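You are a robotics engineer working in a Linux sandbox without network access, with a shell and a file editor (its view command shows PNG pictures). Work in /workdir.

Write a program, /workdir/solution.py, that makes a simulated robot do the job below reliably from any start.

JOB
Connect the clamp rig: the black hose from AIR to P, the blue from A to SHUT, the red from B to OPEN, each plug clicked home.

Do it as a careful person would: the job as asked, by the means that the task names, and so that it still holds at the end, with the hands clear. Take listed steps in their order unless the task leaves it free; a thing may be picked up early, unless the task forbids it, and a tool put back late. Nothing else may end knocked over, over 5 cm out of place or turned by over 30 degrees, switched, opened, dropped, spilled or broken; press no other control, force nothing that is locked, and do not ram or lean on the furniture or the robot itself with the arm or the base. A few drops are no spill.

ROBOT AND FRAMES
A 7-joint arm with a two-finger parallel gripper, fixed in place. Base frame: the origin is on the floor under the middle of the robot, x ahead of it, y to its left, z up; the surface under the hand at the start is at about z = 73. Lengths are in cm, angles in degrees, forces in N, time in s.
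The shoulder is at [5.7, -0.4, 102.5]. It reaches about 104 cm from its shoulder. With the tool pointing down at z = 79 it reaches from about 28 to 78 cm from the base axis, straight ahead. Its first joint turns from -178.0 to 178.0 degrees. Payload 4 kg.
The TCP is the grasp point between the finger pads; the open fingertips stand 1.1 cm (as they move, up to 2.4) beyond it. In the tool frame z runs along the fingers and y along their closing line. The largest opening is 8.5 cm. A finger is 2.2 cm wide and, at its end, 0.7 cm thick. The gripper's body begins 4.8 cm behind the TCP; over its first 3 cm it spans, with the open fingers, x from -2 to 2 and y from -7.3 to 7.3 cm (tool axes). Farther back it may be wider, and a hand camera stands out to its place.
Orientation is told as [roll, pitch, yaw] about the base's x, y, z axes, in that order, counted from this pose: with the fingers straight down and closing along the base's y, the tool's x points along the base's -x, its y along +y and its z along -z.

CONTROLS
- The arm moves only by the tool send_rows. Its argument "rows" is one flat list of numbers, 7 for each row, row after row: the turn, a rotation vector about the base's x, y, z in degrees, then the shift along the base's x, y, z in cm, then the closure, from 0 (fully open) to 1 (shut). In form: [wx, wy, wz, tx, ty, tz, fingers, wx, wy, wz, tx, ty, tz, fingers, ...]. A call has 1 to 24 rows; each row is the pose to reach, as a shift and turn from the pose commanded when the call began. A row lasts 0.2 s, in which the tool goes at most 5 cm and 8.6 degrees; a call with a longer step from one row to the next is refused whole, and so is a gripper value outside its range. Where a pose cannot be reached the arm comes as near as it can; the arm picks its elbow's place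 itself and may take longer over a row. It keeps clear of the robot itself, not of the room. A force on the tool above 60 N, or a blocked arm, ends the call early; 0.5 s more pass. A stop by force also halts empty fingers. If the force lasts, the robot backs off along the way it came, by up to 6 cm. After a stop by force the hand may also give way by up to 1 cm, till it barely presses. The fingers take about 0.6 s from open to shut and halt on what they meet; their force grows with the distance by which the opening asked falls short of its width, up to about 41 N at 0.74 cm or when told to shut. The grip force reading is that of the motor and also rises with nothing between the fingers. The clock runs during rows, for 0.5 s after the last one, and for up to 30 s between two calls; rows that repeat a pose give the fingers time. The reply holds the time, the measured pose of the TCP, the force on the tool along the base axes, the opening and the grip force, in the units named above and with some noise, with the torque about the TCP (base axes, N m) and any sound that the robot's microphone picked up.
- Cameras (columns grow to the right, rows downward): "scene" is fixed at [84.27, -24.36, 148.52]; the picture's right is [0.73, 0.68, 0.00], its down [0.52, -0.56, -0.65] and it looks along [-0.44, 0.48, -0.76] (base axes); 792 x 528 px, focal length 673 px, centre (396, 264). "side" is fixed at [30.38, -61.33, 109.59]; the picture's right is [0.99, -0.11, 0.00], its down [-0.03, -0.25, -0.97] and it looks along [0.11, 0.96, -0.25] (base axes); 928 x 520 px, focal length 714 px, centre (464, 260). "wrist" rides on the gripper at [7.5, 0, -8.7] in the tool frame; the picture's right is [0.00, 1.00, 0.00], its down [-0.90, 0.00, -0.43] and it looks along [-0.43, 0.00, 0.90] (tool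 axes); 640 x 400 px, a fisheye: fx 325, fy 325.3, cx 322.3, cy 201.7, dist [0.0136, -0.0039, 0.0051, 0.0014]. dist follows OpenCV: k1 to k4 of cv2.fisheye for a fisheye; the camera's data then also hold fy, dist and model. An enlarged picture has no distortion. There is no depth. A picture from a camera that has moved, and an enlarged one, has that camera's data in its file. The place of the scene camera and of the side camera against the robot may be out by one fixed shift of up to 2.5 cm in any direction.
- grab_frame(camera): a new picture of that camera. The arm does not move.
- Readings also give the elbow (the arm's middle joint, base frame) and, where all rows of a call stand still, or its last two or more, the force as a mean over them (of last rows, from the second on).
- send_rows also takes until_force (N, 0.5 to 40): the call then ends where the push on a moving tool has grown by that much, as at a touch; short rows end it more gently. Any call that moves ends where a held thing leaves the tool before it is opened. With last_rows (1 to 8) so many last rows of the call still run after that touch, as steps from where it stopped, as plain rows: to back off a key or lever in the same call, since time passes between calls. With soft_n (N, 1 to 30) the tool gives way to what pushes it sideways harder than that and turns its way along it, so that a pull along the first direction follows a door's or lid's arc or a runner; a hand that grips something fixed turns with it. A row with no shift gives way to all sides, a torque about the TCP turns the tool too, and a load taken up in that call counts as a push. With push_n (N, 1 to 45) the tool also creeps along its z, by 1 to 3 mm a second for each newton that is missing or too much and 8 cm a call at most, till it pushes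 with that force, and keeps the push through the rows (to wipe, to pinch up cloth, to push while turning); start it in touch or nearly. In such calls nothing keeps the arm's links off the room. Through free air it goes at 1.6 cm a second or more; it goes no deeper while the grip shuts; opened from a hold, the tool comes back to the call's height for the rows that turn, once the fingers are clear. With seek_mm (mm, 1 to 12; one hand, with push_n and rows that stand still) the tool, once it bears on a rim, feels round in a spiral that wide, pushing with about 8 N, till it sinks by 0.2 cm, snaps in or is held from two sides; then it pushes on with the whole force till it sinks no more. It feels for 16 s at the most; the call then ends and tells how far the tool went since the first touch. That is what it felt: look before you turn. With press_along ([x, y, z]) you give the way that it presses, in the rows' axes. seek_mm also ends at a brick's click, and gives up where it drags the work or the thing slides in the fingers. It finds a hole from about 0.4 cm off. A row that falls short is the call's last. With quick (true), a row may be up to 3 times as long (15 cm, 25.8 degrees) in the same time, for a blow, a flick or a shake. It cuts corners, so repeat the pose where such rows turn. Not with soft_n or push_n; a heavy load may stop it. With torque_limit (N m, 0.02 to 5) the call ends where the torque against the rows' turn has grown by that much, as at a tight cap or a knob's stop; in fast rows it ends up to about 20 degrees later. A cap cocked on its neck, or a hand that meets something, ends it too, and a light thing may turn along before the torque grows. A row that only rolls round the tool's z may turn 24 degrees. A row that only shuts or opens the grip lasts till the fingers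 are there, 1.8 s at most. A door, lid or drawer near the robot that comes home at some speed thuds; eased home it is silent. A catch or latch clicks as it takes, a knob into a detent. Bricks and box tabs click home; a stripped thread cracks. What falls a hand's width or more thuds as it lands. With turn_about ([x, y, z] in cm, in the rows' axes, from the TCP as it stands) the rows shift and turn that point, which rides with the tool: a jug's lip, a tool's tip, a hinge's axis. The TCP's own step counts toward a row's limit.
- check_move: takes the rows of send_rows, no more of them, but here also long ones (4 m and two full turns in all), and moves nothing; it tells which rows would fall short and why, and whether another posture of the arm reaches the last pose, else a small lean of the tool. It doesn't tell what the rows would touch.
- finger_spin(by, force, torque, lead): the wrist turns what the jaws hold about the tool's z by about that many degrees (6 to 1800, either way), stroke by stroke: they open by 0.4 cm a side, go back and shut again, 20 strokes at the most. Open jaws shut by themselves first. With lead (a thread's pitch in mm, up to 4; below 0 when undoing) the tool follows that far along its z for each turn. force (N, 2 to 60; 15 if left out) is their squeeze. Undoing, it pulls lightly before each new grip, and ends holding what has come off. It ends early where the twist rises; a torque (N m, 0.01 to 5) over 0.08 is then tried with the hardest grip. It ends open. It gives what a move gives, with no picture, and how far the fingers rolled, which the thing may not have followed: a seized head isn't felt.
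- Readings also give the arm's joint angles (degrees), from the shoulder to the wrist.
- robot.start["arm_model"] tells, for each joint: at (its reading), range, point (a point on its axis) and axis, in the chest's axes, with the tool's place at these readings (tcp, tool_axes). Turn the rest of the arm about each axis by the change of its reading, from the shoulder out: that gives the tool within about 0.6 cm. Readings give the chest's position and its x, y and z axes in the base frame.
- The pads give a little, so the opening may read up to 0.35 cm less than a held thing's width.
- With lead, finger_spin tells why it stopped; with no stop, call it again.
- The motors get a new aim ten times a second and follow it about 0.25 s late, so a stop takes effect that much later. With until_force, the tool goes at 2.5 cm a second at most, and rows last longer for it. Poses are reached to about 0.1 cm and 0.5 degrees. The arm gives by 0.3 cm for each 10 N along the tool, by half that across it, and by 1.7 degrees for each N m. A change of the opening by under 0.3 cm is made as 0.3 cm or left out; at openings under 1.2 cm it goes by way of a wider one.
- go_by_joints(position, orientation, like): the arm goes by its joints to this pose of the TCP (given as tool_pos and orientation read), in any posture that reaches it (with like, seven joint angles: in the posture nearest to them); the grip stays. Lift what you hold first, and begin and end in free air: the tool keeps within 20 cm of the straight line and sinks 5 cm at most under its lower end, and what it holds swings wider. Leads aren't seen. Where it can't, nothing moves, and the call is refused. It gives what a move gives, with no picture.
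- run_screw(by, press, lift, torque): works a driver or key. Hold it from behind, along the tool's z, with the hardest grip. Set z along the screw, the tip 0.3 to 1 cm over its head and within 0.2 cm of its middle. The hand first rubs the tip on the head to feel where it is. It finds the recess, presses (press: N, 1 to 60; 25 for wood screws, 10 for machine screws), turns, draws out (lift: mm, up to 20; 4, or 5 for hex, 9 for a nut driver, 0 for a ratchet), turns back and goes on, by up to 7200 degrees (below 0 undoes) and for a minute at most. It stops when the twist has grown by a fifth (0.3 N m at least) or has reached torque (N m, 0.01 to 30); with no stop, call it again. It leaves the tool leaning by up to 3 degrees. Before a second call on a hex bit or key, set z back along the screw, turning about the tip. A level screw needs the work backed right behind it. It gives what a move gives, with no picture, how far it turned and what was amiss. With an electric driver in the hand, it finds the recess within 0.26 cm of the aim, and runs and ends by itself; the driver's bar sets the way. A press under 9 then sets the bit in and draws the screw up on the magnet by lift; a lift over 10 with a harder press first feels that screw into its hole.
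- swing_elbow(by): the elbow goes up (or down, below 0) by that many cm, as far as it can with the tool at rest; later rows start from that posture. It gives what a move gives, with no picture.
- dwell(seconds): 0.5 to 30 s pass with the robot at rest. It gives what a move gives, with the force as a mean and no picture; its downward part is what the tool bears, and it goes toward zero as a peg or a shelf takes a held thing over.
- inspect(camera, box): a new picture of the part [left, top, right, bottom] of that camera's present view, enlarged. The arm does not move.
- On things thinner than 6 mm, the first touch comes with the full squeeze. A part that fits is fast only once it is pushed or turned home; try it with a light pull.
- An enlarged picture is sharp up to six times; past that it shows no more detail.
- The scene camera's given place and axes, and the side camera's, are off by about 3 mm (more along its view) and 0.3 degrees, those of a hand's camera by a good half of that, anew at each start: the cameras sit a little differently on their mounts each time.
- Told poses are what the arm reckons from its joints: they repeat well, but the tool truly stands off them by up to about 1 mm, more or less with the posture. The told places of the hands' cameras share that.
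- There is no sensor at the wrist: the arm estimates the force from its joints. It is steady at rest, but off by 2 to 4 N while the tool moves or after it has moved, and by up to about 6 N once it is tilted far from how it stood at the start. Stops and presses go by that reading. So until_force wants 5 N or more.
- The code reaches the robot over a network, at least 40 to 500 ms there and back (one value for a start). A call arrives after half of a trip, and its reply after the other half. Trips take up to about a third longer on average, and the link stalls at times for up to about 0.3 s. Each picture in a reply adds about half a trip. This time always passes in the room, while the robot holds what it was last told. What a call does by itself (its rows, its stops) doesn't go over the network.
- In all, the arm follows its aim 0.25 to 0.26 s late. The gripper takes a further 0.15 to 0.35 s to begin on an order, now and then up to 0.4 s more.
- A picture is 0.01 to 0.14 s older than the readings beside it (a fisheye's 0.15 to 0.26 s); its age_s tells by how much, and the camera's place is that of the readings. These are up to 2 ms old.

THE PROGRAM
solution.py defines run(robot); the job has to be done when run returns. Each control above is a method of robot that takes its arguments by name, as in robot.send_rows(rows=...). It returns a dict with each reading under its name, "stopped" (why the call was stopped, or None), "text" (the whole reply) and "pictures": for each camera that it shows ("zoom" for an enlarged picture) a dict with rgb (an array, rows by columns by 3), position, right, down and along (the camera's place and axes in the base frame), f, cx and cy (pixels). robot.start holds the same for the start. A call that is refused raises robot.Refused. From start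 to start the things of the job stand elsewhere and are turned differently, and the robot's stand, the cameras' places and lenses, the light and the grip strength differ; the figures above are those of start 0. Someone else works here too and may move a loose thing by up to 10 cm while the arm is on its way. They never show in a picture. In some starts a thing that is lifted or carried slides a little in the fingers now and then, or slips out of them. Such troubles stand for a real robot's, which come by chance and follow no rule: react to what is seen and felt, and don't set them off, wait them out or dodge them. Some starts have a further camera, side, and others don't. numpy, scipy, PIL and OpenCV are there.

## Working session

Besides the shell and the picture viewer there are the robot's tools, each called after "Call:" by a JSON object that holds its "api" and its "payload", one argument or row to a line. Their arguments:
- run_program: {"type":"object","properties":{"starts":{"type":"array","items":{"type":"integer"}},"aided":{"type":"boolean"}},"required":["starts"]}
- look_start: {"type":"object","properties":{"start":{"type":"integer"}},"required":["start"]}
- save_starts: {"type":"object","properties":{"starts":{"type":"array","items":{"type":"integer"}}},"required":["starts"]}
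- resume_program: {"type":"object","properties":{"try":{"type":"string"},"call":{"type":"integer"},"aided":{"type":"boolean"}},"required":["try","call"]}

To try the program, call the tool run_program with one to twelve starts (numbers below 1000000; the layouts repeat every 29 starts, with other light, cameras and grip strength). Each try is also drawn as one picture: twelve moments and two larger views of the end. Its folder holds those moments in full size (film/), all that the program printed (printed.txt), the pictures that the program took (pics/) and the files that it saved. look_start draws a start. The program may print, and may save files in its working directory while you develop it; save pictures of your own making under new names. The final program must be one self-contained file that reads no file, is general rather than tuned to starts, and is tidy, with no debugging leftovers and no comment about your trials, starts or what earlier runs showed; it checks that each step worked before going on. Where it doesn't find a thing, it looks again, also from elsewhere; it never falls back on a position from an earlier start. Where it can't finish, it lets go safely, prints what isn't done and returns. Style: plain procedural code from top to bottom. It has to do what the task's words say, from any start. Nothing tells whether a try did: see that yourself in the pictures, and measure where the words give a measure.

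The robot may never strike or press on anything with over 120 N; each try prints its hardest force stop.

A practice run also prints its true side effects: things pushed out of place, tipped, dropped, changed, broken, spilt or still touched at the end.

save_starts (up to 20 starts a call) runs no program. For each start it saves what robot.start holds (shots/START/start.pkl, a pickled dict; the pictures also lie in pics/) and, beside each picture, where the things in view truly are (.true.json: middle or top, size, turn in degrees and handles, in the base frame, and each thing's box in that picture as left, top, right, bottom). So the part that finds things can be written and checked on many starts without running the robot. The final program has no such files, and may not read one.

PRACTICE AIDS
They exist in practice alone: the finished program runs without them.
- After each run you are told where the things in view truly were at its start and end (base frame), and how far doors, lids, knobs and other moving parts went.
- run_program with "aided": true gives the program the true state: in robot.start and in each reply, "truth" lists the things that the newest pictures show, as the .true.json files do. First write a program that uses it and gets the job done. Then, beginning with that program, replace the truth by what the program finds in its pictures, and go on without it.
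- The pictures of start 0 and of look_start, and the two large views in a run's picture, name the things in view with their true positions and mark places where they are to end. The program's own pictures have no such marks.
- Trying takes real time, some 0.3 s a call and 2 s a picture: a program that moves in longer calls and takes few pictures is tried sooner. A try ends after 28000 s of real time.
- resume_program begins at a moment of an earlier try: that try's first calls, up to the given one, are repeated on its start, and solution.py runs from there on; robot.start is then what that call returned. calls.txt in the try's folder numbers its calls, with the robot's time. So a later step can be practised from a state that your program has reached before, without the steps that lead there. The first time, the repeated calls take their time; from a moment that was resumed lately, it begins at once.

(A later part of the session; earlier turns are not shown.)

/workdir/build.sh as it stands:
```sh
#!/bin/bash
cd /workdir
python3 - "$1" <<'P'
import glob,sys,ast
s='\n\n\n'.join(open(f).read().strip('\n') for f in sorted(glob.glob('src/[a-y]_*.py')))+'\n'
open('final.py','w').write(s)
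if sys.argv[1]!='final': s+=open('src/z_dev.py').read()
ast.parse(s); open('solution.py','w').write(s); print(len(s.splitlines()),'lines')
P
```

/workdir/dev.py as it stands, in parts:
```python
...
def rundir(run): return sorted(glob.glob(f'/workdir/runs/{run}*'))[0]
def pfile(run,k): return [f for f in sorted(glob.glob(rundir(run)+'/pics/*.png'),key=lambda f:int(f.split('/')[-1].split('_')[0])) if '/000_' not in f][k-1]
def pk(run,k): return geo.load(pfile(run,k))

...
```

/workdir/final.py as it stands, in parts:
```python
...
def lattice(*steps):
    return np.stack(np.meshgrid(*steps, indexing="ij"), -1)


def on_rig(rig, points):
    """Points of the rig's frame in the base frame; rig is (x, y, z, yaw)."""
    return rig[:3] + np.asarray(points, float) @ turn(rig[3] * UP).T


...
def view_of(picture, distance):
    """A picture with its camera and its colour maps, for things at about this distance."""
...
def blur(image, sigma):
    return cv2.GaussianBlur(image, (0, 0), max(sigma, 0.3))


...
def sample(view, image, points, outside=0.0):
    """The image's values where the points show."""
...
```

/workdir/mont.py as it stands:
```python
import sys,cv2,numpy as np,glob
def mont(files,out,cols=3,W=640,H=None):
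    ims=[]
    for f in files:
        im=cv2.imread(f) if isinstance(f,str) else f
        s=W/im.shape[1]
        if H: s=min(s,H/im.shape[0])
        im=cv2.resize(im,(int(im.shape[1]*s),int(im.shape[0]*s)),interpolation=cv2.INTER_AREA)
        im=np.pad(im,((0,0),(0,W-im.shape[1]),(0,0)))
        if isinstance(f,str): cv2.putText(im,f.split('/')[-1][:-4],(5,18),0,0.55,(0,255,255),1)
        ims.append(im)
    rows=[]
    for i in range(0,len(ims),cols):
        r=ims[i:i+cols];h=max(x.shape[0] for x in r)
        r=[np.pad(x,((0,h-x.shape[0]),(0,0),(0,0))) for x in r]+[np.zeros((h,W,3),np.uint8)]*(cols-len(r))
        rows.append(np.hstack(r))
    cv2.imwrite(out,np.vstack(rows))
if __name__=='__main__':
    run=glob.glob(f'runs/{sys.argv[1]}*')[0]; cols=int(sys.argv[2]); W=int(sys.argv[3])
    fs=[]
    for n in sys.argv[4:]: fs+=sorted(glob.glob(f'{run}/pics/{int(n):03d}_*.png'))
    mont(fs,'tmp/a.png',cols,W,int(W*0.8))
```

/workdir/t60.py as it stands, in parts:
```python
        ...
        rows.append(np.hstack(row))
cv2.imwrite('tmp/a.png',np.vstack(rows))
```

```bash
cd /workdir; cut -c1-230 runs/038_start429/log.txt | head -110
```

```text
[9 p4 18s] fit_rig [ 55.18 -13.68  73.11 287.09] [([55.1, -13.7, 76.6], -74.0)]
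[11 p5 23s] fit_rig [ 55.11 -13.64  73.06 287.1 ] [([55.1, -13.7, 76.6], -74.0)]
[13 p6 27s] fit_rig [ 55.18 -13.64  73.06 287.16] [([55.1, -13.7, 76.6], -74.0)]
[15 p7 31s] fit_rig [ 55.19 -13.6   73.06 287.04] [([55.1, -13.7, 76.6], -74.0)]
[15 p7 31s] measure [ 55.16 -13.62  73.   287.09] [-0.03 -0.02  0.11]
[15 p7 31s] check_rig (array([ 55.19, -13.67,  73.18, 287.19]), 0.73)
[22 p10 43s] wall (92, 46.7)
[29 p13 52s] find black [1.46, 1.34, 1.21, 0.84, 0.59, 0.58]
[29 p13 52s] wall (87, 50.9)
[36 p16 62s] find black [3.9, 3.9, 3.81, 3.8, 2.34, 2.0] 
      [46.84  8.4  73.62] y-79 t92 loc[-23.5  -1.7   0.6] | true [46.9, 8.5, 73.7] y-78.0 t90 
      [45.92 12.63 73.64] y-69 t97 loc[-27.8  -1.4   0.6] | true [46.1, 12.7, 73.9] y-65.0 t98
[44 p17 84s] take True cost 4.0 [-0.08 -0.45  2.1 ] a80.0 s0.0 side[-0. -0.  1.] Lnan w0 spin0 arc0 land73 near [(4.01, 0.07)] width 1.4 27.7 q[  7  28  -5 124   8  17  -8] | true [46.9, 8.5, 73.7] y-78.0 t90
[47 p17 90s] STOP stopped in row 10: the force on the tool changed by as much as was asked; the commanded po [49.33, 19.82, 76.72] [0.3, 1.0, 4.1] [27.8, 39.6, 1.9, 112.8, 7.5, 16.1, -22.3]
[50 p17 96s] put_down
[50 p17 96s] relocate
[50 p17 96s] == connect AIR False cpu 11
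[57 p20 105s] check_rig (array([ 55.18, -13.61,  73.06, 287.15]), 0.73)
[64 p23 112s] wall (88, 50.1)
[71 p26 121s] find black [3.66, 3.66, 3.45, 3.45, 3.45, 3.44] 
      [49.6  20.01 74.87] y-77 t99 loc[-33.8   4.3   1.8] | true [49.6, 20.1, 74.8] y-70.0 t98 
      [48.14 12.61 73.9 ] y-120 t97 loc[-27.3   0.8   0.9] | true [48.1, 12.7, 73.9] y-117.0 t98
[82 p27 155s] take True cost 5.7 [-0.11  0.    2.37] a63.0 s0.0 side[ 0.2 -0.2  1. ] L-47 w195 spin231 arc0 land-113 near [(4.42, 0.2)] width 1.4 27.8 q[ 12  32 -11 138   0 -26  -8] | true [49.6, 20.1, 74.8] y-70.0 t98
[87 p28 171s]   held [-0.1  -0.07  2.55] a61.2 s-0.8 m7.4 [51.6  -4.14 86.71] y-61 t2 | true [51.6, -4.3, 86.7] y127.0 t1
[91 p30 176s]   socket [51.54 -4.27 79.08] [0.07 0.06 0.08] loc [-10.    -0.71   6.08] m0.64
[92 p31 176s]   held [-0.1  -0.07  2.55] a61.2 s-0.6 m7.4 [51.44 -4.34 84.28] y82 t0 | true [51.4, -4.5, 84.2] y126.0 t2
[101 p31 189s]   push True [-0.3, -2.0, 2.6] [(0.61, 5.7), (0.74, 10.4), (0.86, 14.5), (1.28, 10.3), (1.33, 15.1), (1.44, 21.2), (1.43, 10.7), (1.42, 6.6)] [1.3, 0.3, 6.6] q[-58  58 -20 109 -57  52 -24]
[104 p31 195s] == connect AIR True cpu 19
[111 p34 208s] check_rig (array([ 55.18, -13.64,  73.03, 287.01]), 0.69) AIR 4.8 z0.00 xy0.10;
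[118 p37 217s] find black [3.13, 2.56, 2.54, 2.3, 1.64, 1.47]
[132 p43 236s] find black [3.01, 2.84, 2.68, 2.28, 2.22, 0.63]
[132 p43 236s] wall (89, 49.4)
[139 p46 246s] find black [1.18, 1.17, 0.95, 0.75, 0.72, 0.62]
[146 p49 258s] find black [0.81, 0.3, 0.0, 0.0, 0.0, 0.0]
[153 p52 268s] wall (87, 50.4)
[154 p52 270s] JOINTS None [0.9, 9.1, -23.0, 104.4, 3.9, 67.3, -27.9] [ 21.  20.   0.  80.   0.  80. -24.]
[160 p55 276s] find black [1.29, 1.29, 1.28, 1.27, 1.26, 1.18]
[160 p55 276s] wall None
[167 p58 286s] find black [1.07, 0.87, 0.86, 0.84, 0.84, 0.76]
[167 p58 286s] wall (87, 50.4)
[168 p58 292s] JOINTS None [-33.0, 7.8, -23.8, 105.9, 3.5, 66.9, 20.6] [-12.  20.   0.  80.   0.  80.  25.]
[174 p61 297s] find black [0.95, 0.9, 0.87, 0.86, 0.82, 0.81]
[175 p61 303s] JOINTS None [26.8, 41.8, 22.2, 53.5, -14.5, 87.2, -13.6] [ 17.  20.   0.  80.   0.  80. -22.]
[181 p64 309s] find black [3.3, 2.85, 2.62, 2.58, 2.49, 2.45] 
      [58.45 -5.43 76.58] y147 t9 loc[-6.9  5.6  3.8] | true [58.7, -5.5, 76.4] y122.0 t10
[189 p65 330s] take True cost 8.7 [1.04 0.   4.62] a35.0 s0.0 side[1.  0.1 0.1] Lnan w0 spin0 arc0 land73 near [(2.87, 0.49)] width 0.53 27.6 q[-17  62   7  44 -24  99 -49] | true [58.7, -5.5, 76.4] y122.0 t10
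[195 p65 346s] put_down
[195 p65 346s] relocate
[195 p65 346s] == connect P False cpu 39
[202 p68 356s] check_rig (array([ 55.18, -13.64,  73.06, 286.98]), 0.72) AIR 4.7 z0.04 xy0.07;
[209 p71 365s] find black [4.04, 2.67, 1.82, 1.48, 1.37, 1.2] 
      [48.21 -4.44 78.21] y174 t15 loc[-10.9  -3.9   5.5] | true [48.2, -4.3, 78.1] y110.0 t15
[218 p72 387s] take True cost 3.3 [-0.8   0.    1.97] a33.0 s0.0 side[ 0.5 -0.8  0.2] L33 w300 spin87 arc76 land173 near [(4.82, 0.13)] width 1.4 27.3 q[-41  23 -24 127 -22  18 -87] | true [48.2, -4.3, 78.1] y110.0 t15
[221 p73 394s]   held [-0.98 -0.06  2.17] a33.0 s1.2 m7.4 [ 49.15 -12.43  86.77] y137 t1 | true [49.2, -12.4, 86.8] y-160.0 t1
[225 p75 399s]   socket [ 49.52 -12.5   79.  ] [ 0.02  0.09 -0.  ] loc [-2.73 -5.06  6.  ] m0.57
[226 p76 399s]   held [-0.97 -0.06  2.16] a33.1 s1.1 m7.9 [ 49.42 -12.67  82.38] y-61 t0 | true [49.4, -12.7, 82.4] y-161.0 t0
[235 p76 410s]   push True [2.8, 0.7, 1.0] [(0.6, 5.8), (0.65, 8.8), (0.79, 13.6), (1.24, 11.2), (1.24, 14.9), (1.27, 19.8), (1.27, 11.6), (1.27, 7.8)] [2.5, 0.9, 7.8] q[-32  61 -18  62   3  90 -23]
[238 p76 416s] == connect P True cpu 44
[245 p79 426s] check_rig (array([ 55.2 , -13.65,  73.  , 287.  ]), 0.71) AIR 4.8 z-0.01 xy0.14; P 4.7 z0.06 xy0.07;
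[252 p82 434s] wall (88, 50.6)
[259 p85 442s] find blue [4.7, 4.7, 4.7, 4.65, 4.65, 4.65] 
      [45.2  19.96 73.78] y96 t97 loc[-35.    0.6   0.7] | true [45.2, 20.0, 73.8] y103.0 t96 
      [45.22 15.74 73.88] y99 t101 loc[-31.   -0.6   0.8] | true [45.3, 15.8, 73.9] y110.0 t99
[270 p86 485s] take True cost 4.4 [-0.11  0.    2.37] a63.0 s0.0 side[0.  0.2 1. ] L-37 w12 spin61 arc0 land-109 near [(5.04, 0.06)] width 1.4 28.0 q[ 11  60 -14  63   4  94 166] | true [45.3, 15.8, 73.9] y110.0 t99
[275 p87 510s]   held [-0.04 -0.06  2.3 ] a60.9 s-0.6 m8.4 [ 50.98 -17.22  86.9 ] y-39 t2 | true [51.0, -17.4, 86.9] y109.0 t1
[279 p89 516s]   socket [ 50.92 -17.06  79.06] [0.01 0.12 0.06] loc [ 2.04 -5.06  6.06] m0.54
[280 p90 516s]   held [-0.04 -0.06  2.3 ] a60.9 s-0.5 m8.7 [ 50.82 -17.14  84.33] y96 t0 | true [50.8, -17.3, 84.3] y110.0 t1
[288 p90 527s]   push True [0.7, -0.2, 0.3] [(0.67, 4.2), (0.73, 9.0), (0.81, 12.5), (0.89, 16.4), (1.29, 16.8), (1.28, 9.1), (1.27, 5.2)] [-0.6, -1.2, 5.2] q[-50  63   4  80 -51  86 -30]
[291 p90 532s] == connect A True cpu 54
[298 p93 544s] check_rig (array([ 55.22, -13.64,  72.96, 287.1 ]), 0.7) A 4.5 z0.07 xy0.11; AIR 4.8 z-0.00 xy0.12; P 4.6 z0.12 xy0.08;
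[305 p96 553s] find blue [4.2, 4.2, 2.05, 1.9, 1.89, 1.26] 
      [ 43.85 -19.31  75.24] y-145 t12 loc[  2.1 -12.5   2.5] | true [43.9, -19.2, 75.2] y117.0 t12
[314 p97 577s] take True cost 2.5 [-0.45  0.    1.96] a39.0 s0.0 side[ 0.4 -0.9  0. ] L143 w286 spin205 arc211 land-50 near [(4.79, 0.05)] width 1.4 27.8 q[-93  46 -42 126 -37  17 -38] | true [43.9, -19.2, 75.2] y117.0 t12
[318 p98 588s]   held [-0.59 -0.06  2.19] a38.4 s1.0 m9.2 [58.8  -8.79 87.24] y-137 t1 | true [58.8, -8.7, 87.2] y-35.0 t1
[322 p100 593s]   socket [58.97 -8.55 79.59] [ 0.02 -0.12 -0.01] loc [-3.73  5.13  6.59] m0.60
[323 p101 593s]   held [-0.59 -0.04  2.18] a38.5 s1.5 m8.7 [59.02 -8.58 83.  ] y-112 t1 | true [59.0, -8.6, 83.0] y-35.0 t0
[335 p101 607s]   push True [2.0, 0.5, 1.7] [(0.49, 8.0), (0.5, 12.5), (0.59, 14.8), (0.64, 20.2), (0.93, 19.3), (1.31, 19.2), (1.4, 21.7), (1.64, 23.0), (1.97, 22.4), (1.96, 12.8), (1.96, 9.5)] [0.2, 2.4, 9.5] q[  1  62 -20  65  
[338 p101 613s] == connect SHUT True cpu 59
[345 p104 624s] check_rig (array([ 55.26, -13.66,  72.91, 286.86]), 0.63) A 4.0 z0.08 xy0.06; AIR 3.7 z-0.08 xy0.11; P 4.2 z0.02 xy0.05; SHUT 4.4 z0.08 xy0.12;
[352 p107 632s] wall (87, 50.9)
[359 p110 640s] find red [4.59, 4.59, 4.59, 4.56, 4.56, 4.56] 
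      [39.81 23.23 73.79] y80 t96 loc[-39.6  -3.6   0.8] | true [39.8, 23.3, 73.9] y88.0 t96 
      [40.77 27.56 73.64] y77 t90 loc[-43.5  -1.4   0.6] | true [40.8, 27.7, 73.7] y78.0 t90
[370 p111 682s] take True cost 3.2 [-0.78  0.    2.03] a39.0 s0.0 side[0.  0.1 1. ] L-37 w43 spin80 arc0 land-111 near [(4.83, 0.15)] width 1.4 27.8 q[ 10  69 -16  61 -12 101 150] | true [39.8, 23.3, 73.9] y88.0 t96
[375 p112 708s]   held [-0.76 -0.05  1.98] a46.7 s-0.8 m8.5 [ 52.35 -21.89  86.79] y167 t8 | true [52.4, -22.0, 86.8] y107.0 t8
[379 p114 714s]   socket [ 52.32 -21.61  79.02] [-0.    0.16  0.02] loc [ 6.8  -5.06  6.02] m0.54
[380 p115 714s]   held [-0.78 -0.07  2.  ] a46.6 s-1.1 m8.5 [ 52.27 -21.67  82.4 ] y-102 t0 | true [52.3, -21.8, 82.4] y106.0 t0
[389 p115 726s]   push True [-1.2, -0.7, 1.4] [(0.63, 5.1), (0.73, 8.9), (0.82, 12.6), (0.86, 15.5), (1.29, 13.9), (1.3, 19.6), (1.29, 10.4), (1.28, 7.0)] [0.0, 0.5, 7.0] q[-41  60  17  74 -52  86 -34]
[392 p115 732s] == connect B True cpu 68
[399 p118 743s] check_rig (array([ 55.32, -13.64,  72.95, 286.98]), 0.62) A 4.0 z0.13 xy0.10; AIR 3.7 z0.00 xy0.10; B 4.4 z0.02 xy0.04; P 4.2 z0.06 xy0.10; SHUT 4.4 z0.12 xy0.10;
[406 p121 753s] find red [3.74, 1.68, 1.22, 1.21, 1.14, 1.13] 
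      [ 45.69 -20.33  75.28] y-124 t6 loc[  3.6 -11.    2.5] | true [45.7, -20.2, 75.2] y99.0 t5
[415 p122 778s] take True cost 4.8 [-0.47  0.    1.93] a33.0 s0.0 side[ 0.2 -1.  -0. ] L123 w299 spin198 arc219 land-83 near [(4.67, 0.07)] width 1.4 28.0 q[-85  42 -38 124 -40  18 -54] | true [45.7, -20.2, 75.2] y99.0 t5
[419 p123 788s]   held [-0.56 -0.06  2.06] a36.9 s0.3 m9.2 [ 61.45 -17.23  87.25] y-45 t4 | true [61.5, -17.2, 87.2] y-56.0 t5
[423 p125 794s]   socket [ 61.51 -17.08  79.65] [-0.04 -0.04  0.05] loc [5.17 5.05 6.65] m0.71
[424 p126 794s]   held [-0.55 -0.06  2.05] a37.3 s0.3 m9.3 [ 61.54 -17.17  83.01] y-62 t0 | true [61.5, -17.2, 83.0] y-56.0 t0
[433 p126 806s]   push True [3.7, 0.1, -1.4] [(0.45, 5.6), (0.67, 7.2), (0.78, 11.2), (0.84, 14.3), (1.28, 13.8), (1.28, 18.0), (1.27, 9.5), (1.27, 6.4)] [1.4, 3.8, 6.4] q[ -6  70 -16  40  42  99  42]
[436 p126 811s] == connect OPEN True cpu 74
[443 p129 822s] check_rig (array([ 55.27, -13.64,  72.85, 286.92]), 0.59) A 3.6 z0.18 xy0.09; AIR 3.7 z-0.04 xy0.13; B 4.3 z0.12 xy0.05; OPEN 4.3 z0.10 xy0.12; P 4.2 z0.09 xy0.07; SHUT 3.6 z0.09 xy0.15;
```

```bash
cd /workdir; cp -r src src_038; ./build.sh final; awk 'length>120' solution.py; cmp solution.py final.py && echo same; grep -n -i -E "truth|pickle|open\(|debug|trial" solution.py; md5sum solution.py; ls runs | sed 's/.*start//' | sort -n | uniq | tail -20 | tr '\n' ' '
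```

```text
1326 lines
same
44c10a31959bbd0a46e8a6ee97378be9  solution.py
482 483 484 485 489 491 492 498 508 510 512 516 517 541 600 601 602 603 604 605 
```

Call:
{"api": "run_program", "payload": {
  "starts": [1000,1001,1002,1003,1004,1005,1006,1007,1008,1009,1010,1011]
}}

```text
start 1000: the program ran to its end; ended at 556 s after 305 calls; force stops 0; side effects: none; picture: runs/039_start1000/film.png
truly, at the start (base frame, cm): black hose middle [33.4, 27.5, 73.9]; black plug middle [43.7, 24.6, 73.9], turned -101.0 degrees; black plug middle [41.7, 21.0, 73.7], turned -117.0 degrees; blue hose middle [45.7, 33.0, 73.5]; blue plug middle [35.3, 30.9, 73.9], turned 99.0 degrees; blue plug middle [35.2, 35.0, 73.7], turned 91.0 degrees; red hose middle [44.8, 39.2, 73.7]; red plug middle [34.2, 38.3, 73.9], turned 97.0 degrees; red plug middle [34.6, 42.4, 73.7], turned 85.0 degrees; clamp rig middle [47.5, -0.9, 76.6], turned -70.0 degrees
truly, at the end (base frame, cm): black hose middle [43.5, 3.6, 90.1]; black plug middle [43.4, 8.2, 80.1], turned 117.0 degrees; black plug middle [41.9, 0.0, 80.1], turned 133.0 degrees; blue hose middle [46.6, 1.7, 89.5]; blue plug middle [43.5, -4.6, 80.1], turned 168.0 degrees; blue plug middle [51.1, 4.6, 80.7], turned -3.0 degrees; red hose middle [49.7, -4.9, 89.6]; red plug middle [45.1, -9.1, 80.1], turned 147.0 degrees; red plug middle [54.1, -3.9, 80.7], turned -59.0 degrees; clamp rig middle [47.5, -0.9, 76.6], turned -70.0 degrees
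All six plugs are clicked home.

start 1001: the program ran to its end; ended at 753 s after 379 calls; force stops 0; side effects: none; picture: runs/039_start1001/film.png
truly, at the start (base frame, cm): black hose middle [32.5, 10.2, 73.5]; black plug middle [40.8, 16.9, 73.9], turned -50.0 degrees; black plug middle [42.8, 13.0, 73.7], turned -63.0 degrees; blue hose middle [50.7, 23.0, 73.5]; blue plug middle [40.3, 20.6, 73.9], turned 104.0 degrees; blue plug middle [40.2, 24.8, 73.7], turned 92.0 degrees; red hose middle [50.2, 33.7, 73.5]; red plug middle [40.6, 28.9, 73.9], turned 118.0 degrees; red plug middle [39.6, 33.1, 73.7], turned 105.0 degrees; clamp rig middle [50.3, -10.2, 76.6], turned -66.0 degrees
truly, at the end (base frame, cm): black hose middle [46.0, -6.3, 90.2]; black plug middle [45.6, -1.4, 80.1], turned 126.0 degrees; black plug middle [44.6, -9.7, 80.1], turned -169.0 degrees; blue hose middle [49.3, -7.4, 89.1]; blue plug middle [46.5, -14.1, 80.1], turned 142.0 degrees; blue plug middle [53.4, -4.5, 80.7], turned -4.0 degrees; red hose middle [52.8, -14.0, 89.5]; red plug middle [48.5, -18.5, 80.1], turned 128.0 degrees; red plug middle [57.0, -12.7, 80.7], turned -44.0 degrees; clamp rig middle [50.3, -10.2, 76.6], turned -66.0 degrees
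All six plugs are clicked home.

start 1002: the program ran to its end; ended at 553 s after 306 calls; force stops 0; side effects: none; picture: runs/039_start1002/film.png
truly, at the start (base frame, cm): black hose middle [40.6, 16.7, 73.6]; black plug middle [50.9, 19.6, 73.9], turned -75.0 degrees; black plug middle [51.0, 15.3, 73.7], turned -85.0 degrees; blue hose middle [50.7, 23.7, 73.6]; blue plug middle [40.3, 20.7, 73.9], turned 105.0 degrees; blue plug middle [40.2, 25.0, 73.7], turned 95.0 degrees; red hose middle [49.9, 31.1, 73.5]; red plug middle [39.8, 27.5, 73.9], turned 110.0 degrees; red plug middle [39.4, 31.8, 73.7], turned 98.0 degrees
truly, at the end (base frame, cm): black hose middle [44.5, 3.0, 90.2]; black plug middle [42.8, -1.4, 80.1], turned -34.0 degrees; black plug middle [47.4, 5.6, 80.1], turned -67.0 degrees; blue hose middle [48.1, -1.7, 89.5]; blue plug middle [42.6, -6.2, 80.1], turned 141.0 degrees; blue plug middle [53.1, -0.7, 80.7], turned -61.0 degrees; red hose middle [48.2, -9.1, 89.8]; red plug middle [42.3, -11.0, 80.1], turned 136.0 degrees; red plug middle [52.6, -9.7, 80.7], turned -84.0 degrees; clamp rig middle [47.6, -4.4, 76.6], turned -93.0 degrees
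All six plugs are clicked home.

start 1003: the program ran to its end; ended at 914 s after 445 calls; force stops 0; side effects: none; picture: runs/039_start1003/film.png
truly, at the start (base frame, cm): black hose middle [36.8, 23.5, 73.5]; black plug middle [47.1, 20.4, 73.7], turned -73.0 degrees; black plug middle [45.2, 17.0, 73.7], turned -119.0 degrees; blue hose middle [45.9, 28.7, 74.6]; blue plug middle [36.4, 22.8, 73.7], turned 98.0 degrees; blue plug middle [35.2, 30.3, 73.7], turned 95.0 degrees; red hose middle [47.0, 32.5, 73.9]; red plug middle [36.5, 34.4, 73.8], turned 77.0 degrees; red plug middle [38.0, 38.2, 73.7], turned 69.0 degrees; clamp rig middle [44.3, -2.6, 76.6], turned -63.0 degrees
truly, at the end (base frame, cm): black hose middle [38.5, 1.5, 90.5]; black plug middle [39.1, 5.9, 80.1], turned 93.0 degrees; black plug middle [38.6, -2.5, 80.1], turned -170.0 degrees; blue hose middle [43.0, -0.4, 89.0]; blue plug middle [47.1, 3.3, 80.7], turned 166.0 degrees; blue plug middle [40.9, -6.8, 80.1], turned -31.0 degrees; red hose middle [47.5, -7.1, 90.2]; red plug middle [51.2, -4.7, 80.7], turned 167.0 degrees; red plug middle [43.1, -11.0, 80.1], turned -14.0 degrees; clamp rig middle [44.3, -2.6, 76.6], turned -63.0 degrees
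All six plugs are clicked home.

start 1004: the program ran to its end; ended at 592 s after 306 calls; force stops 0; side effects: none; picture: runs/039_start1004/film.png
truly, at the start (base frame, cm): black hose middle [36.9, 30.0, 73.5]; black plug middle [47.2, 32.9, 73.9], turned -73.0 degrees; black plug middle [47.5, 28.7, 73.7], turned -85.0 degrees; blue hose middle [50.7, 38.0, 73.5]; blue plug middle [40.3, 35.6, 73.9], turned 104.0 degrees; blue plug middle [40.2, 39.9, 73.7], turned 92.0 degrees; red hose middle [51.6, 45.8, 73.5]; red plug middle [41.3, 43.0, 73.9], turned 106.0 degrees; red plug middle [41.1, 47.3, 73.7], turned 94.0 degrees; clamp rig middle [50.8, 5.0, 76.6], turned -75.0 degrees
truly, at the end (base frame, cm): black hose middle [47.0, 9.8, 90.3]; black plug middle [47.4, 14.4, 80.1], turned 138.0 degrees; black plug middle [45.3, 6.3, 80.1], turned 176.0 degrees; blue hose middle [50.2, 7.5, 89.3]; blue plug middle [46.5, 1.7, 80.1], turned 149.0 degrees; blue plug middle [54.8, 10.2, 80.7], turned -49.0 degrees; red hose middle [52.3, -0.4, 89.6]; red plug middle [47.8, -2.9, 80.1], turned 148.0 degrees; red plug middle [57.1, 1.5, 80.7], turned -161.0 degrees; clamp rig middle [50.8, 5.0, 76.6], turned -75.0 degrees
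All six plugs are clicked home.

start 1005: the program ran to its end; ended at 603 s after 351 calls; force stops 0; side effects: none; picture: runs/039_start1005/film.png
truly, at the start (base frame, cm): black hose middle [27.1, 26.9, 73.5]; black plug middle [32.5, 36.1, 73.9], turned -29.0 degrees; black plug middle [35.7, 33.2, 73.7], turned -42.0 degrees; blue hose middle [33.9, 44.9, 73.6]; blue plug middle [28.0, 36.0, 73.9], turned 147.0 degrees; blue plug middle [24.9, 39.0, 73.7], turned 135.0 degrees; red hose middle [30.4, 49.2, 73.6]; red plug middle [21.7, 42.9, 73.7], turned 111.0 degrees; red plug middle [20.2, 46.6, 73.7], turned 114.0 degrees
truly, at the end (base frame, cm): black hose middle [49.2, 22.5, 90.4]; black plug middle [50.4, 19.0, 80.1], turned 65.0 degrees; black plug middle [49.1, 27.3, 80.1], turned -3.0 degrees; blue hose middle [56.8, 21.0, 90.2]; blue plug middle [53.5, 15.3, 80.1], turned 165.0 degrees; blue plug middle [57.5, 26.5, 80.7], turned 44.0 degrees; red hose middle [59.1, 15.8, 89.5]; red plug middle [63.2, 19.5, 80.7], turned -8.0 degrees; red plug middle [56.5, 11.6, 80.1], turned -45.0 degrees; clamp rig middle [56.0, 20.1, 76.6], turned -51.0 degrees
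All six plugs are clicked home.

start 1006: the program ran to its end; ended at 632 s after 306 calls; force stops 0; side effects: none; picture: runs/039_start1006/film.png
truly, at the start (base frame, cm): black hose middle [33.3, 21.2, 73.5]; black plug middle [44.0, 21.7, 73.9], turned -87.0 degrees; black plug middle [43.3, 17.4, 73.7], turned -99.0 degrees; blue hose middle [50.7, 28.1, 73.5]; blue plug middle [40.3, 25.6, 73.9], turned 104.0 degrees; blue plug middle [40.3, 29.8, 73.7], turned 92.0 degrees; red hose middle [46.8, 36.8, 73.5]; red plug middle [36.6, 33.5, 73.9], turned 109.0 degrees; red plug middle [36.2, 37.8, 73.7], turned 97.0 degrees; clamp rig middle [49.5, -5.6, 76.6], turned -85.0 degrees
truly, at the end (base frame, cm): black hose middle [46.5, -0.3, 90.3]; black plug middle [47.8, 4.2, 80.1], turned 128.0 degrees; black plug middle [44.3, -3.4, 80.1], turned 178.0 degrees; blue hose middle [49.3, -2.9, 89.3]; blue plug middle [44.7, -8.2, 80.1], turned 149.0 degrees; blue plug middle [54.3, -1.2, 80.7], turned -57.0 degrees; red hose middle [50.5, -10.3, 89.7]; red plug middle [45.1, -13.0, 80.1], turned 136.0 degrees; red plug middle [55.1, -10.1, 80.7], turned -84.0 degrees; clamp rig middle [49.5, -5.6, 76.6], turned -85.0 degrees
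All six plugs are clicked home.

start 1007: the program ran to its end; ended at 521 s after 309 calls; force stops 0; side effects: none; picture: runs/039_start1007/film.png
truly, at the start (base frame, cm): black hose middle [33.0, 27.8, 73.5]; black plug middle [39.3, 36.5, 73.9], turned -35.0 degrees; black plug middle [42.2, 33.2, 73.7], turned -48.0 degrees; blue hose middle [40.8, 45.1, 73.5]; blue plug middle [35.2, 35.9, 73.9], turned 149.0 degrees; blue plug middle [32.1, 38.9, 73.7], turned 137.0 degrees; red hose middle [33.8, 52.2, 73.5]; red plug middle [30.5, 42.0, 73.9], turned 163.0 degrees; red plug middle [26.9, 44.2, 73.7], turned 151.0 degrees
truly, at the end (base frame, cm): black hose middle [56.4, 25.9, 90.1]; black plug middle [55.6, 30.4, 80.1], turned 129.0 degrees; black plug middle [55.9, 22.0, 80.1], turned 151.0 degrees; blue hose middle [60.2, 24.8, 89.3]; blue plug middle [58.4, 17.9, 80.1], turned 159.0 degrees; blue plug middle [63.9, 28.5, 80.7], turned 31.0 degrees; red hose middle [64.6, 17.5, 89.6]; red plug middle [61.0, 13.8, 80.1], turned 158.0 degrees; red plug middle [68.6, 20.8, 80.7], turned -134.0 degrees; clamp rig middle [61.6, 22.3, 76.6], turned -58.0 degrees
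All six plugs are clicked home.

start 1008: the program ran to its end; ended at 631 s after 304 calls; force stops 0; side effects: none; picture: runs/039_start1008/film.png
truly, at the start (base frame, cm): black hose middle [40.4, 29.8, 73.5]; black plug middle [51.0, 28.7, 73.7], turned -116.0 degrees; black plug middle [49.8, 24.9, 73.8], turned -90.0 degrees; blue hose middle [51.0, 31.7, 74.0]; blue plug middle [41.5, 25.3, 74.2], turned 120.0 degrees; blue plug middle [40.1, 34.7, 73.7], turned 90.0 degrees; red hose middle [52.5, 39.0, 73.5]; red plug middle [42.0, 37.7, 73.9], turned 97.0 degrees; red plug middle [42.2, 41.9, 73.7], turned 87.0 degrees
truly, at the end (base frame, cm): black hose middle [46.0, 11.6, 90.4]; black plug middle [43.0, 8.9, 80.1], turned -56.0 degrees; black plug middle [48.5, 15.2, 80.1], turned -98.0 degrees; blue hose middle [47.7, 7.3, 89.4]; blue plug middle [42.1, 4.1, 80.1], turned 130.0 degrees; blue plug middle [53.2, 8.1, 80.7], turned -108.0 degrees; red hose middle [46.7, 0.2, 89.8]; red plug middle [41.2, -0.5, 80.1], turned 140.0 degrees; red plug middle [51.5, -0.7, 80.7], turned -138.0 degrees; clamp rig middle [47.4, 5.2, 76.6], turned -101.0 degrees
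All six plugs are clicked home.

start 1009: the program ran to its end; ended at 610 s after 344 calls; force stops 0; side effects: none; picture: runs/039_start1009/film.png
truly, at the start (base frame, cm): black hose middle [36.3, 8.4, 73.5]; black plug middle [46.1, 12.7, 73.9], turned -65.0 degrees; black plug middle [46.9, 8.5, 73.7], turned -78.0 degrees; blue hose middle [55.6, 19.3, 74.1]; blue plug middle [45.4, 15.6, 73.9], turned 113.0 degrees; blue plug middle [45.3, 20.1, 73.8], turned 104.0 degrees; red hose middle [50.2, 23.1, 73.7]; red plug middle [39.6, 24.0, 73.8], turned 81.0 degrees; red plug middle [40.7, 28.0, 73.7], turned 74.0 degrees; clamp rig middle [55.1, -13.7, 76.6], turned -74.0 degrees
truly, at the end (base frame, cm): black hose middle [49.7, -8.6, 90.3]; black plug middle [49.6, -12.5, 80.1], turned 39.0 degrees; black plug middle [51.5, -4.3, 80.1], turned -38.0 degrees; blue hose middle [54.5, -10.4, 88.9]; blue plug middle [51.0, -17.1, 80.1], turned 111.0 degrees; blue plug middle [59.0, -8.4, 80.7], turned -32.0 degrees; red hose middle [57.0, -17.6, 89.5]; red plug middle [52.3, -21.7, 80.1], turned 110.0 degrees; red plug middle [61.6, -17.0, 80.7], turned -54.0 degrees; clamp rig middle [55.1, -13.7, 76.6], turned -74.0 degrees
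All six plugs are clicked home.

start 1010: the program ran to its end; ended at 638 s after 341 calls; force stops 0; side effects: none; picture: runs/039_start1010/film.png
truly, at the start (base frame, cm): black hose middle [45.6, 32.7, 73.9]; black plug middle [56.1, 34.1, 73.9], turned -82.0 degrees; black plug middle [55.9, 30.1, 73.7], turned -93.0 degrees; blue hose middle [55.7, 37.8, 73.9]; blue plug middle [45.2, 36.2, 73.8], turned 99.0 degrees; blue plug middle [45.2, 40.2, 73.7], turned 90.0 degrees; red hose middle [56.5, 42.8, 73.6]; red plug middle [45.9, 44.4, 73.7], turned 68.0 degrees; red plug middle [47.3, 48.2, 73.7], turned 69.0 degrees; clamp rig middle [52.8, 0.9, 76.6], turned -78.0 degrees
truly, at the end (base frame, cm): black hose middle [47.7, 7.1, 90.2]; black plug middle [47.3, 2.6, 80.1], turned -19.0 degrees; black plug middle [50.0, 10.5, 80.1], turned -56.0 degrees; blue hose middle [51.8, 3.9, 89.0]; blue plug middle [48.3, -2.1, 80.1], turned 138.0 degrees; blue plug middle [57.1, 5.9, 80.7], turned -50.0 degrees; red hose middle [54.5, -3.2, 89.9]; red plug middle [49.3, -6.8, 80.1], turned 101.0 degrees; red plug middle [58.9, -2.9, 80.7], turned -89.0 degrees; clamp rig middle [52.8, 0.9, 76.6], turned -78.0 degrees
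All six plugs are clicked home.

start 1011: the program ran to its end; ended at 636 s after 345 calls; force stops 0; side effects: none; picture: runs/039_start1011/film.png
truly, at the start (base frame, cm): black hose middle [43.0, 13.9, 73.5]; black plug middle [51.9, 19.8, 73.9], turned -56.0 degrees; black plug middle [53.5, 15.9, 73.7], turned -67.0 degrees; blue hose middle [55.7, 23.1, 73.5]; blue plug middle [45.3, 20.5, 73.9], turned 105.0 degrees; blue plug middle [45.3, 24.9, 73.7], turned 92.0 degrees; red hose middle [51.0, 29.8, 73.5]; red plug middle [40.5, 27.8, 73.9], turned 102.0 degrees; red plug middle [40.6, 32.1, 73.7], turned 90.0 degrees
truly, at the end (base frame, cm): black hose middle [51.7, -3.3, 90.2]; black plug middle [51.2, -7.7, 80.1], turned -14.0 degrees; black plug middle [54.3, 0.1, 80.1], turned -34.0 degrees; blue hose middle [56.3, -6.7, 89.3]; blue plug middle [51.9, -12.4, 80.1], turned 142.0 degrees; blue plug middle [61.1, -5.0, 80.7], turned -32.0 degrees; red hose middle [57.3, -15.1, 89.6]; red plug middle [52.6, -17.2, 80.1], turned 128.0 degrees; red plug middle [62.4, -13.9, 80.7], turned -162.0 degrees; clamp rig middle [56.5, -9.7, 76.6], turned -82.0 degrees
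All six plugs are clicked home.
```

```bash
cd /workdir; cat seq.py; python3 seq.py "039_*"; ls runs/039_start1003; cat t61.py; cat runs/039_start1003/printed.txt; tail -3 runs/039_start1003/calls.txt
```

```text
import sys,glob
short={'grab_frame':'G','go_by_joints':'J','send_rows':'.','inspect':'i','check_move':'c'}
for f in sorted(glob.glob(f'runs/{sys.argv[1]}/calls.txt')):
    print(f.split('/')[1],''.join(short.get(l.split()[-1],'?') for l in open(f)))
039_start1000 G.J.i.i.i.i.i.iJ.G.G.GJ.i.i.iJcJc..i.....J..i.i.ii...........J.i.i.iJ.i.i.iJc..i......i.i.ii...........J.i.i.iJ.G.G.GJ.i.i.iJcJc..i.....J..i.i.ii...........J.i.i.iJ.i.i.iJc..i.......i.i.ii............J.i.i.iJ.G.G.GJ.i.i.iJcJc..i.....J..i.i.ii............J.i.i.iJ.i.i.iJc..i.......i.i.ii...........J.i.i.i.
039_start1001 G..J.i.i.i.i.i.iJ.G.G.GJ.i.i.iJ..i..........J.i.i.iJ.G.G.GJ.i.i.iJcJc..i.....J..i.i.ii............J.i.i.iJ.i.i.iJc..i......i.i.ii............J.i.i.iJ.G.G.GJ.i.i.iJ..i..........J.i.i.iJ.G.G.GJ.i.i.iJcJc..i.....J..i.i.ii...........J.i.i.iJ.i.i.iJc..i.......i.i.ii............J.i.i.iJ.G.G.GJ.i.i.iJcJc..i.....J..i.i.ii............J.i.i.iJ.i.i.iJc..i.......i.i.ii............J.i.i.i.
039_start1002 G.J.i.i.i.i.i.iJ.G.G.GJ.i.i.iJcJc..i.....J..i.i.ii............J.i.i.iJ.i.i.iJc..i......i.i.ii...........J.i.i.iJ.G.G.GJ.i.i.iJcJc..i.....J..i.i.ii...........J.i.i.iJ.i.i.iJc..i.......i.i.ii............J.i.i.iJ.G.G.GJ.i.i.iJcJc..i.....J..i.i.ii...........J.i.i.iJ.i.i.iJc..i.......i.i.ii............J.i.i.i.
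039_start1003 G.J.i.i.i.i.i.iJ.G.G.GJ.i.i.iJcJc..i.....J..i.i.ii...........J.i.i.iJ.i.i.iJc..i.......i.i.ii...........J.i.i.iJ.G.G.GJ.i.i.iJ..i..........J.i.i.iJ.G.G.GJ.i.i.iJcJc..i.....J..i.i.ii...........J.i.i.iJ.i.i.iJc..i.......i.i.ii...........J.i.i.iJ.G.G.GJ.i.i.iJ..i..........J.i.i.iJ.G.G.GJ.i.i.iJ..i..........J.i.i.iJ.G.G.GJ.i.i.iJcJc..i.......J.i.i.iJ.G.G.GJ.i.i.iJcJc..i.....J..i.i.ii...........J.i.i.iJ.i.i.iJc..i.......i.i.ii............J.i.i.i.
039_start1004 G.J.i.i.i.i.i.iJ.G.G.GJ.i.i.iJcJc..i.....J..i.i.ii...........J.i.i.iJ.i.i.iJc..i......i.i.ii...........J.i.i.iJ.G.G.GJ.i.i.iJcJc..i.....J..i.i.ii...........J.i.i.iJ.i.i.iJc..i.......i.i.ii...........J.i.i.iJ.G.G.GJ.i.i.iJcJcJc..i.....J..i.i.ii............J.i.i.iJ.i.i.iJc..i......i.i.ii............J.i.i.i.
039_start1005 G.J.i.i.i.i.i.iJ.G.G.GJ.i.i.iJ.i.i.iJcJc..i.....J..i.i.ii............J.i.i.iJ.i.i.iJc..i......i.i.ii............J.i.i.iJ.G.G.GJ.i.i.iJcJc..i.....J..i.i.ii............J.i.i.iJ.i.i.iJc..i......i.i.ii.............J.i.i.iJ.G.G.GJ.i.i.iJ..i..........J.i.i.iJ.G.G.GJ.i.i.iJcJc..i.....J..i.i.ii............J.i.i.iJ.i.i.iJc..i......i.i.ii.............J.i.i.i.
039_start1006 G.J.i.i.i.i.i.iJ.G.G.GJ.i.i.iJcJc..i.....J..i.i.ii...........J.i.i.iJ.i.i.iJc..i......i.i.ii...........J.i.i.iJ.G.G.GJ.i.i.iJcJc..i.....J..i.i.ii...........J.i.i.iJ.i.i.iJc..i.......i.i.ii............J.i.i.iJ.G.G.GJ.i.i.iJcJc..i.....J..i.i.ii............J.i.i.iJ.i.i.iJc..i.......i.i.ii............J.i.i.i.
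039_start1007 G.J.i.i.i.i.i.iJ.G.G.GJ.i.i.iJcJc..i.....J..i.i.ii............J.i.i.iJ.i.i.iJc..i......i.i.ii............J.i.i.iJ.G.G.GJ.i.i.iJcJc..i.....J..i.i.ii............J.i.i.iJ.i.i.iJc..i.......i.i.ii.............J.i.i.iJ.G.G.GJ.i.i.iJcJc..i.....J..i.i.ii............J.i.i.iJ.i.i.iJc..i......i.i.ii............J.i.i.i.
039_start1008 G.J.i.i.i.i.i.iJ.G.G.GJ.i.i.iJcJc..i.....J..i.i.ii............J.i.i.iJ.i.i.iJc..i......i.i.ii...........J.i.i.iJ.G.G.GJ.i.i.iJcJc..i.....J..i.i.ii............J.i.i.iJ.i.i.iJc..i.......i.i.ii...........J.i.i.iJ.G.G.GJ.i.i.iJcJc..i.....J..i.i.ii...........J.i.i.iJ.i.i.iJc..i......i.i.ii...........J.i.i.i.
039_start1009 G.J.i.i.i.i.i.iJ.G.G.GJ.i.i.iJ..i..........J.i.i.iJ.G.G.GJ.i.i.iJcJc..i.....J..i.i.ii............J.i.i.iJ.i.i.iJc..i......i.i.ii............J.i.i.iJ.G.G.GJ.i.i.iJcJc..i.....J..i.i.ii............J.i.i.iJ.i.i.iJc..i.......i.i.ii............J.i.i.iJ.G.G.GJ.i.i.iJcJc..i.....J..i.i.ii............J.i.i.iJ.i.i.iJc..i.......i.i.ii............J.i.i.i.
039_start1010 G.J.i.i.i.i.i.iJ.G.G.GJ.i.i.iJcJc..i.....J..i.i.ii............J.i.i.iJ.i.i.iJc..i......i.i.ii...........J.i.i.iJ.G.G.GJ.i.i.iJcJc..i.....J..i.i.ii...........J.i.i.iJ.i.i.iJc..i.......i.i.ii............J.i.i.iJ.G.G.GJ.i.i.iJ..i..........J.i.i.iJ.G.G.GJ.i.i.iJcJc..i.....J..i.i.ii...........J.i.i.iJ.i.i.iJc..i.......i.i.ii............J.i.i.i.
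039_start1011 G.J.i.i.i.i.i.iJ.G.G.GJ.i.i.iJcJc..i........J.i.i.iJ.G.G.GJ.i.i.iJcJc..i.....J..i.i.ii............J.i.i.iJ.i.i.iJc..i......i.i.ii.............J.i.i.iJ.G.G.GJ.i.i.iJcJc..i.....J..i.i.ii............J.i.i.iJ.i.i.iJc..i.......i.i.ii............J.i.i.iJ.G.G.GJ.i.i.iJcJc..i.....J..i.i.ii............J.i.i.iJ.i.i.iJc..i......i.i.ii............J.i.i.i.
calls.txt
film
film.png
pics
printed.txt
solution.py
from dev import *
from collections import Counter
hist={}
for pat in sys.argv[1].split(','):
  for c in cases(pat,'seated'):
    s=c['socket']; pl=seated_plug(c['rig'],s)
    ts=[t for l in c['truth'] for t in l if t['name']==COLOURS[s]+' plug' and span(np.array(t['centre']),pl[0])<0.6]
    if ts: hist.setdefault((c['run'],s),[]).append((round(ts[-1]['centre'][2]-SOCKETS[s][2]-74.05,2),ts[-1].get('tilt')))
print(Counter(v[-1][0] for v in hist.values()), Counter(v[-1][1] for v in hist.values()))
for k,v in hist.items():
    if max(z for z,t in v)>0.1: print(k,v)
All six plugs are clicked home.
443 911.1 s send_rows
444 911.4 s inspect
445 914.2 s send_rows
```

View /workdir/runs/039_start1003/film.png

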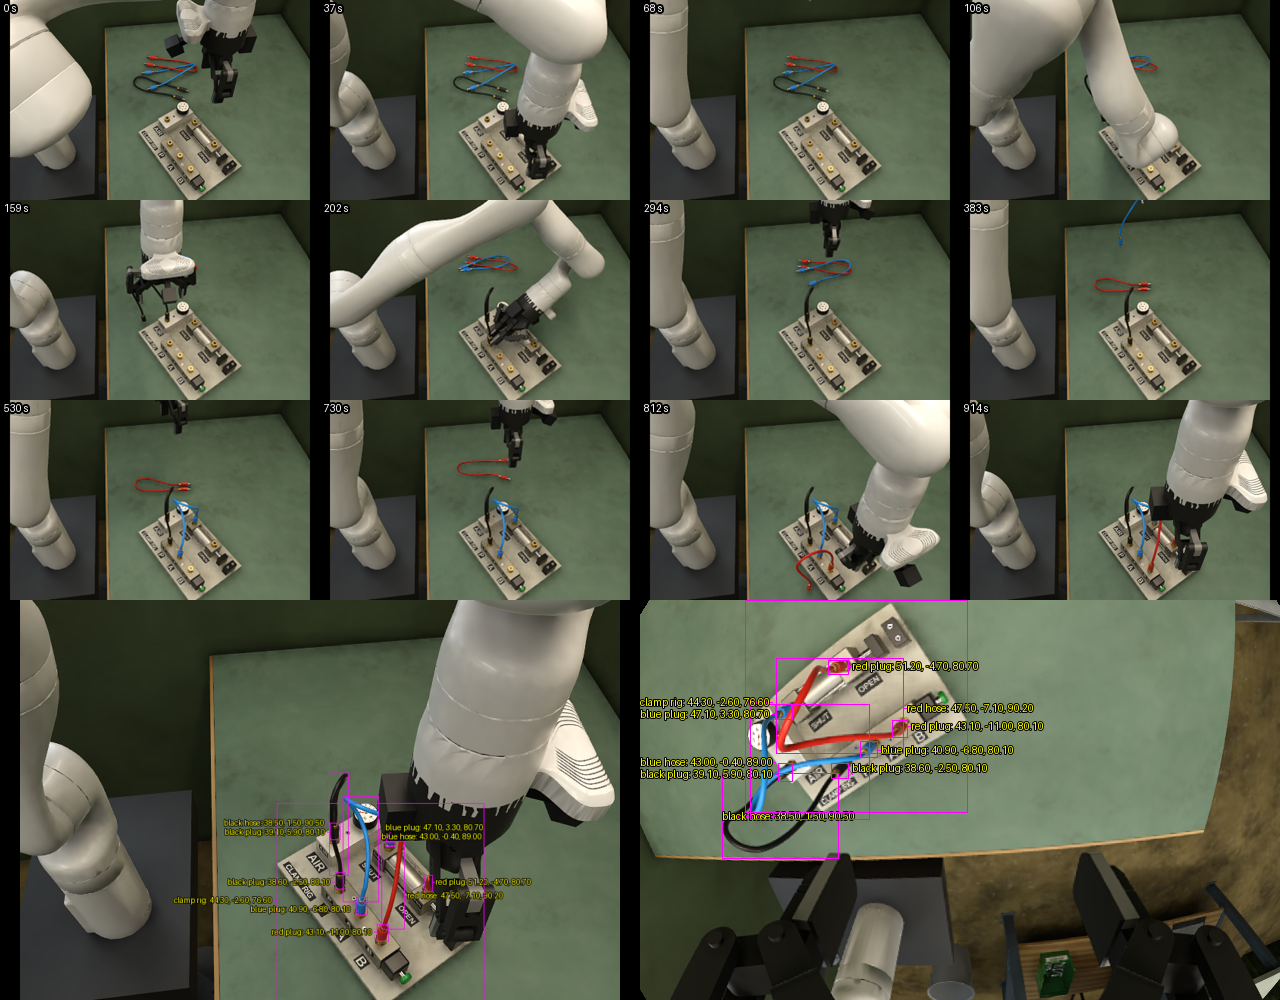

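```bash
cd /workdir; cat > t69.py <<'E'
from dev import *
import re
seen={}
for d in sorted(glob.glob('runs/*'),reverse=True):
    s=int(d.split('start')[-1])
    if s in seen or not os.path.exists(d+'/log.txt'): continue
    m=re.search(r'measure \[\s*(\S+)\s+(\S+)\s+(\S+)\s+([-\d.]+)',open(d+'/log.txt').read())
    if m and len(glob.glob(d+'/pics/*.png'))>12: seen[s]=(d,np.array([float(x) for x in m.groups()]))
print(len(seen), len({s%29 for s in seen}))
xs,ys=np.arange(-13.5,13.5,0.07),np.arange(9.5,-9.5,-0.07)
grid=lattice(ys,xs,[1.0])[:,:,0][...,[1,0,2]]
ims={}
for s,(d,rig) in seen.items():
    run=d.split('/')[-1]; vs=[view_of(pk(run,k),30) for k in (5,6,7)]
    im=np.median([sample(v,v['rgb'],on_rig(rig,grid)) for v in vs],0); ims[s]=im
pickle.dump(ims,open('tmp/plates.pkl','wb'))
def norm(im):
    g=np.log(im.mean(2)+8).astype(np.float32); g=blur(g,1.5)-blur(g,8); return g/g.std()
N={s:norm(im) for s,im in ims.items()}; ref=np.median(list(N.values()),0)
cv2.imwrite('tmp/ref.png',cv2.resize(cv2.cvtColor(np.median(list(ims.values()),0).astype(np.uint8),cv2.COLOR_RGB2BGR),None,fx=2,fy=2))
by={}
for s in sorted(ims): by.setdefault(s%29,s)
tiles=[]
for l in sorted(by):
    t=cv2.cvtColor(ims[by[l]].clip(0,255).astype(np.uint8),cv2.COLOR_RGB2BGR); t=cv2.resize(t,None,fx=0.8,fy=0.8,interpolation=cv2.INTER_AREA); cv2.putText(t,str(by[l]),(2,14),0,0.5,(0,0,255),1); tiles.append(t)
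tiles+= [0*tiles[0]]*(30-len(tiles))
cv2.imwrite('tmp/a.png',np.vstack([np.hstack(tiles[i:i+5]) for i in range(0,30,5)]))
E
python3 t69.py
```

```text
104 29
```

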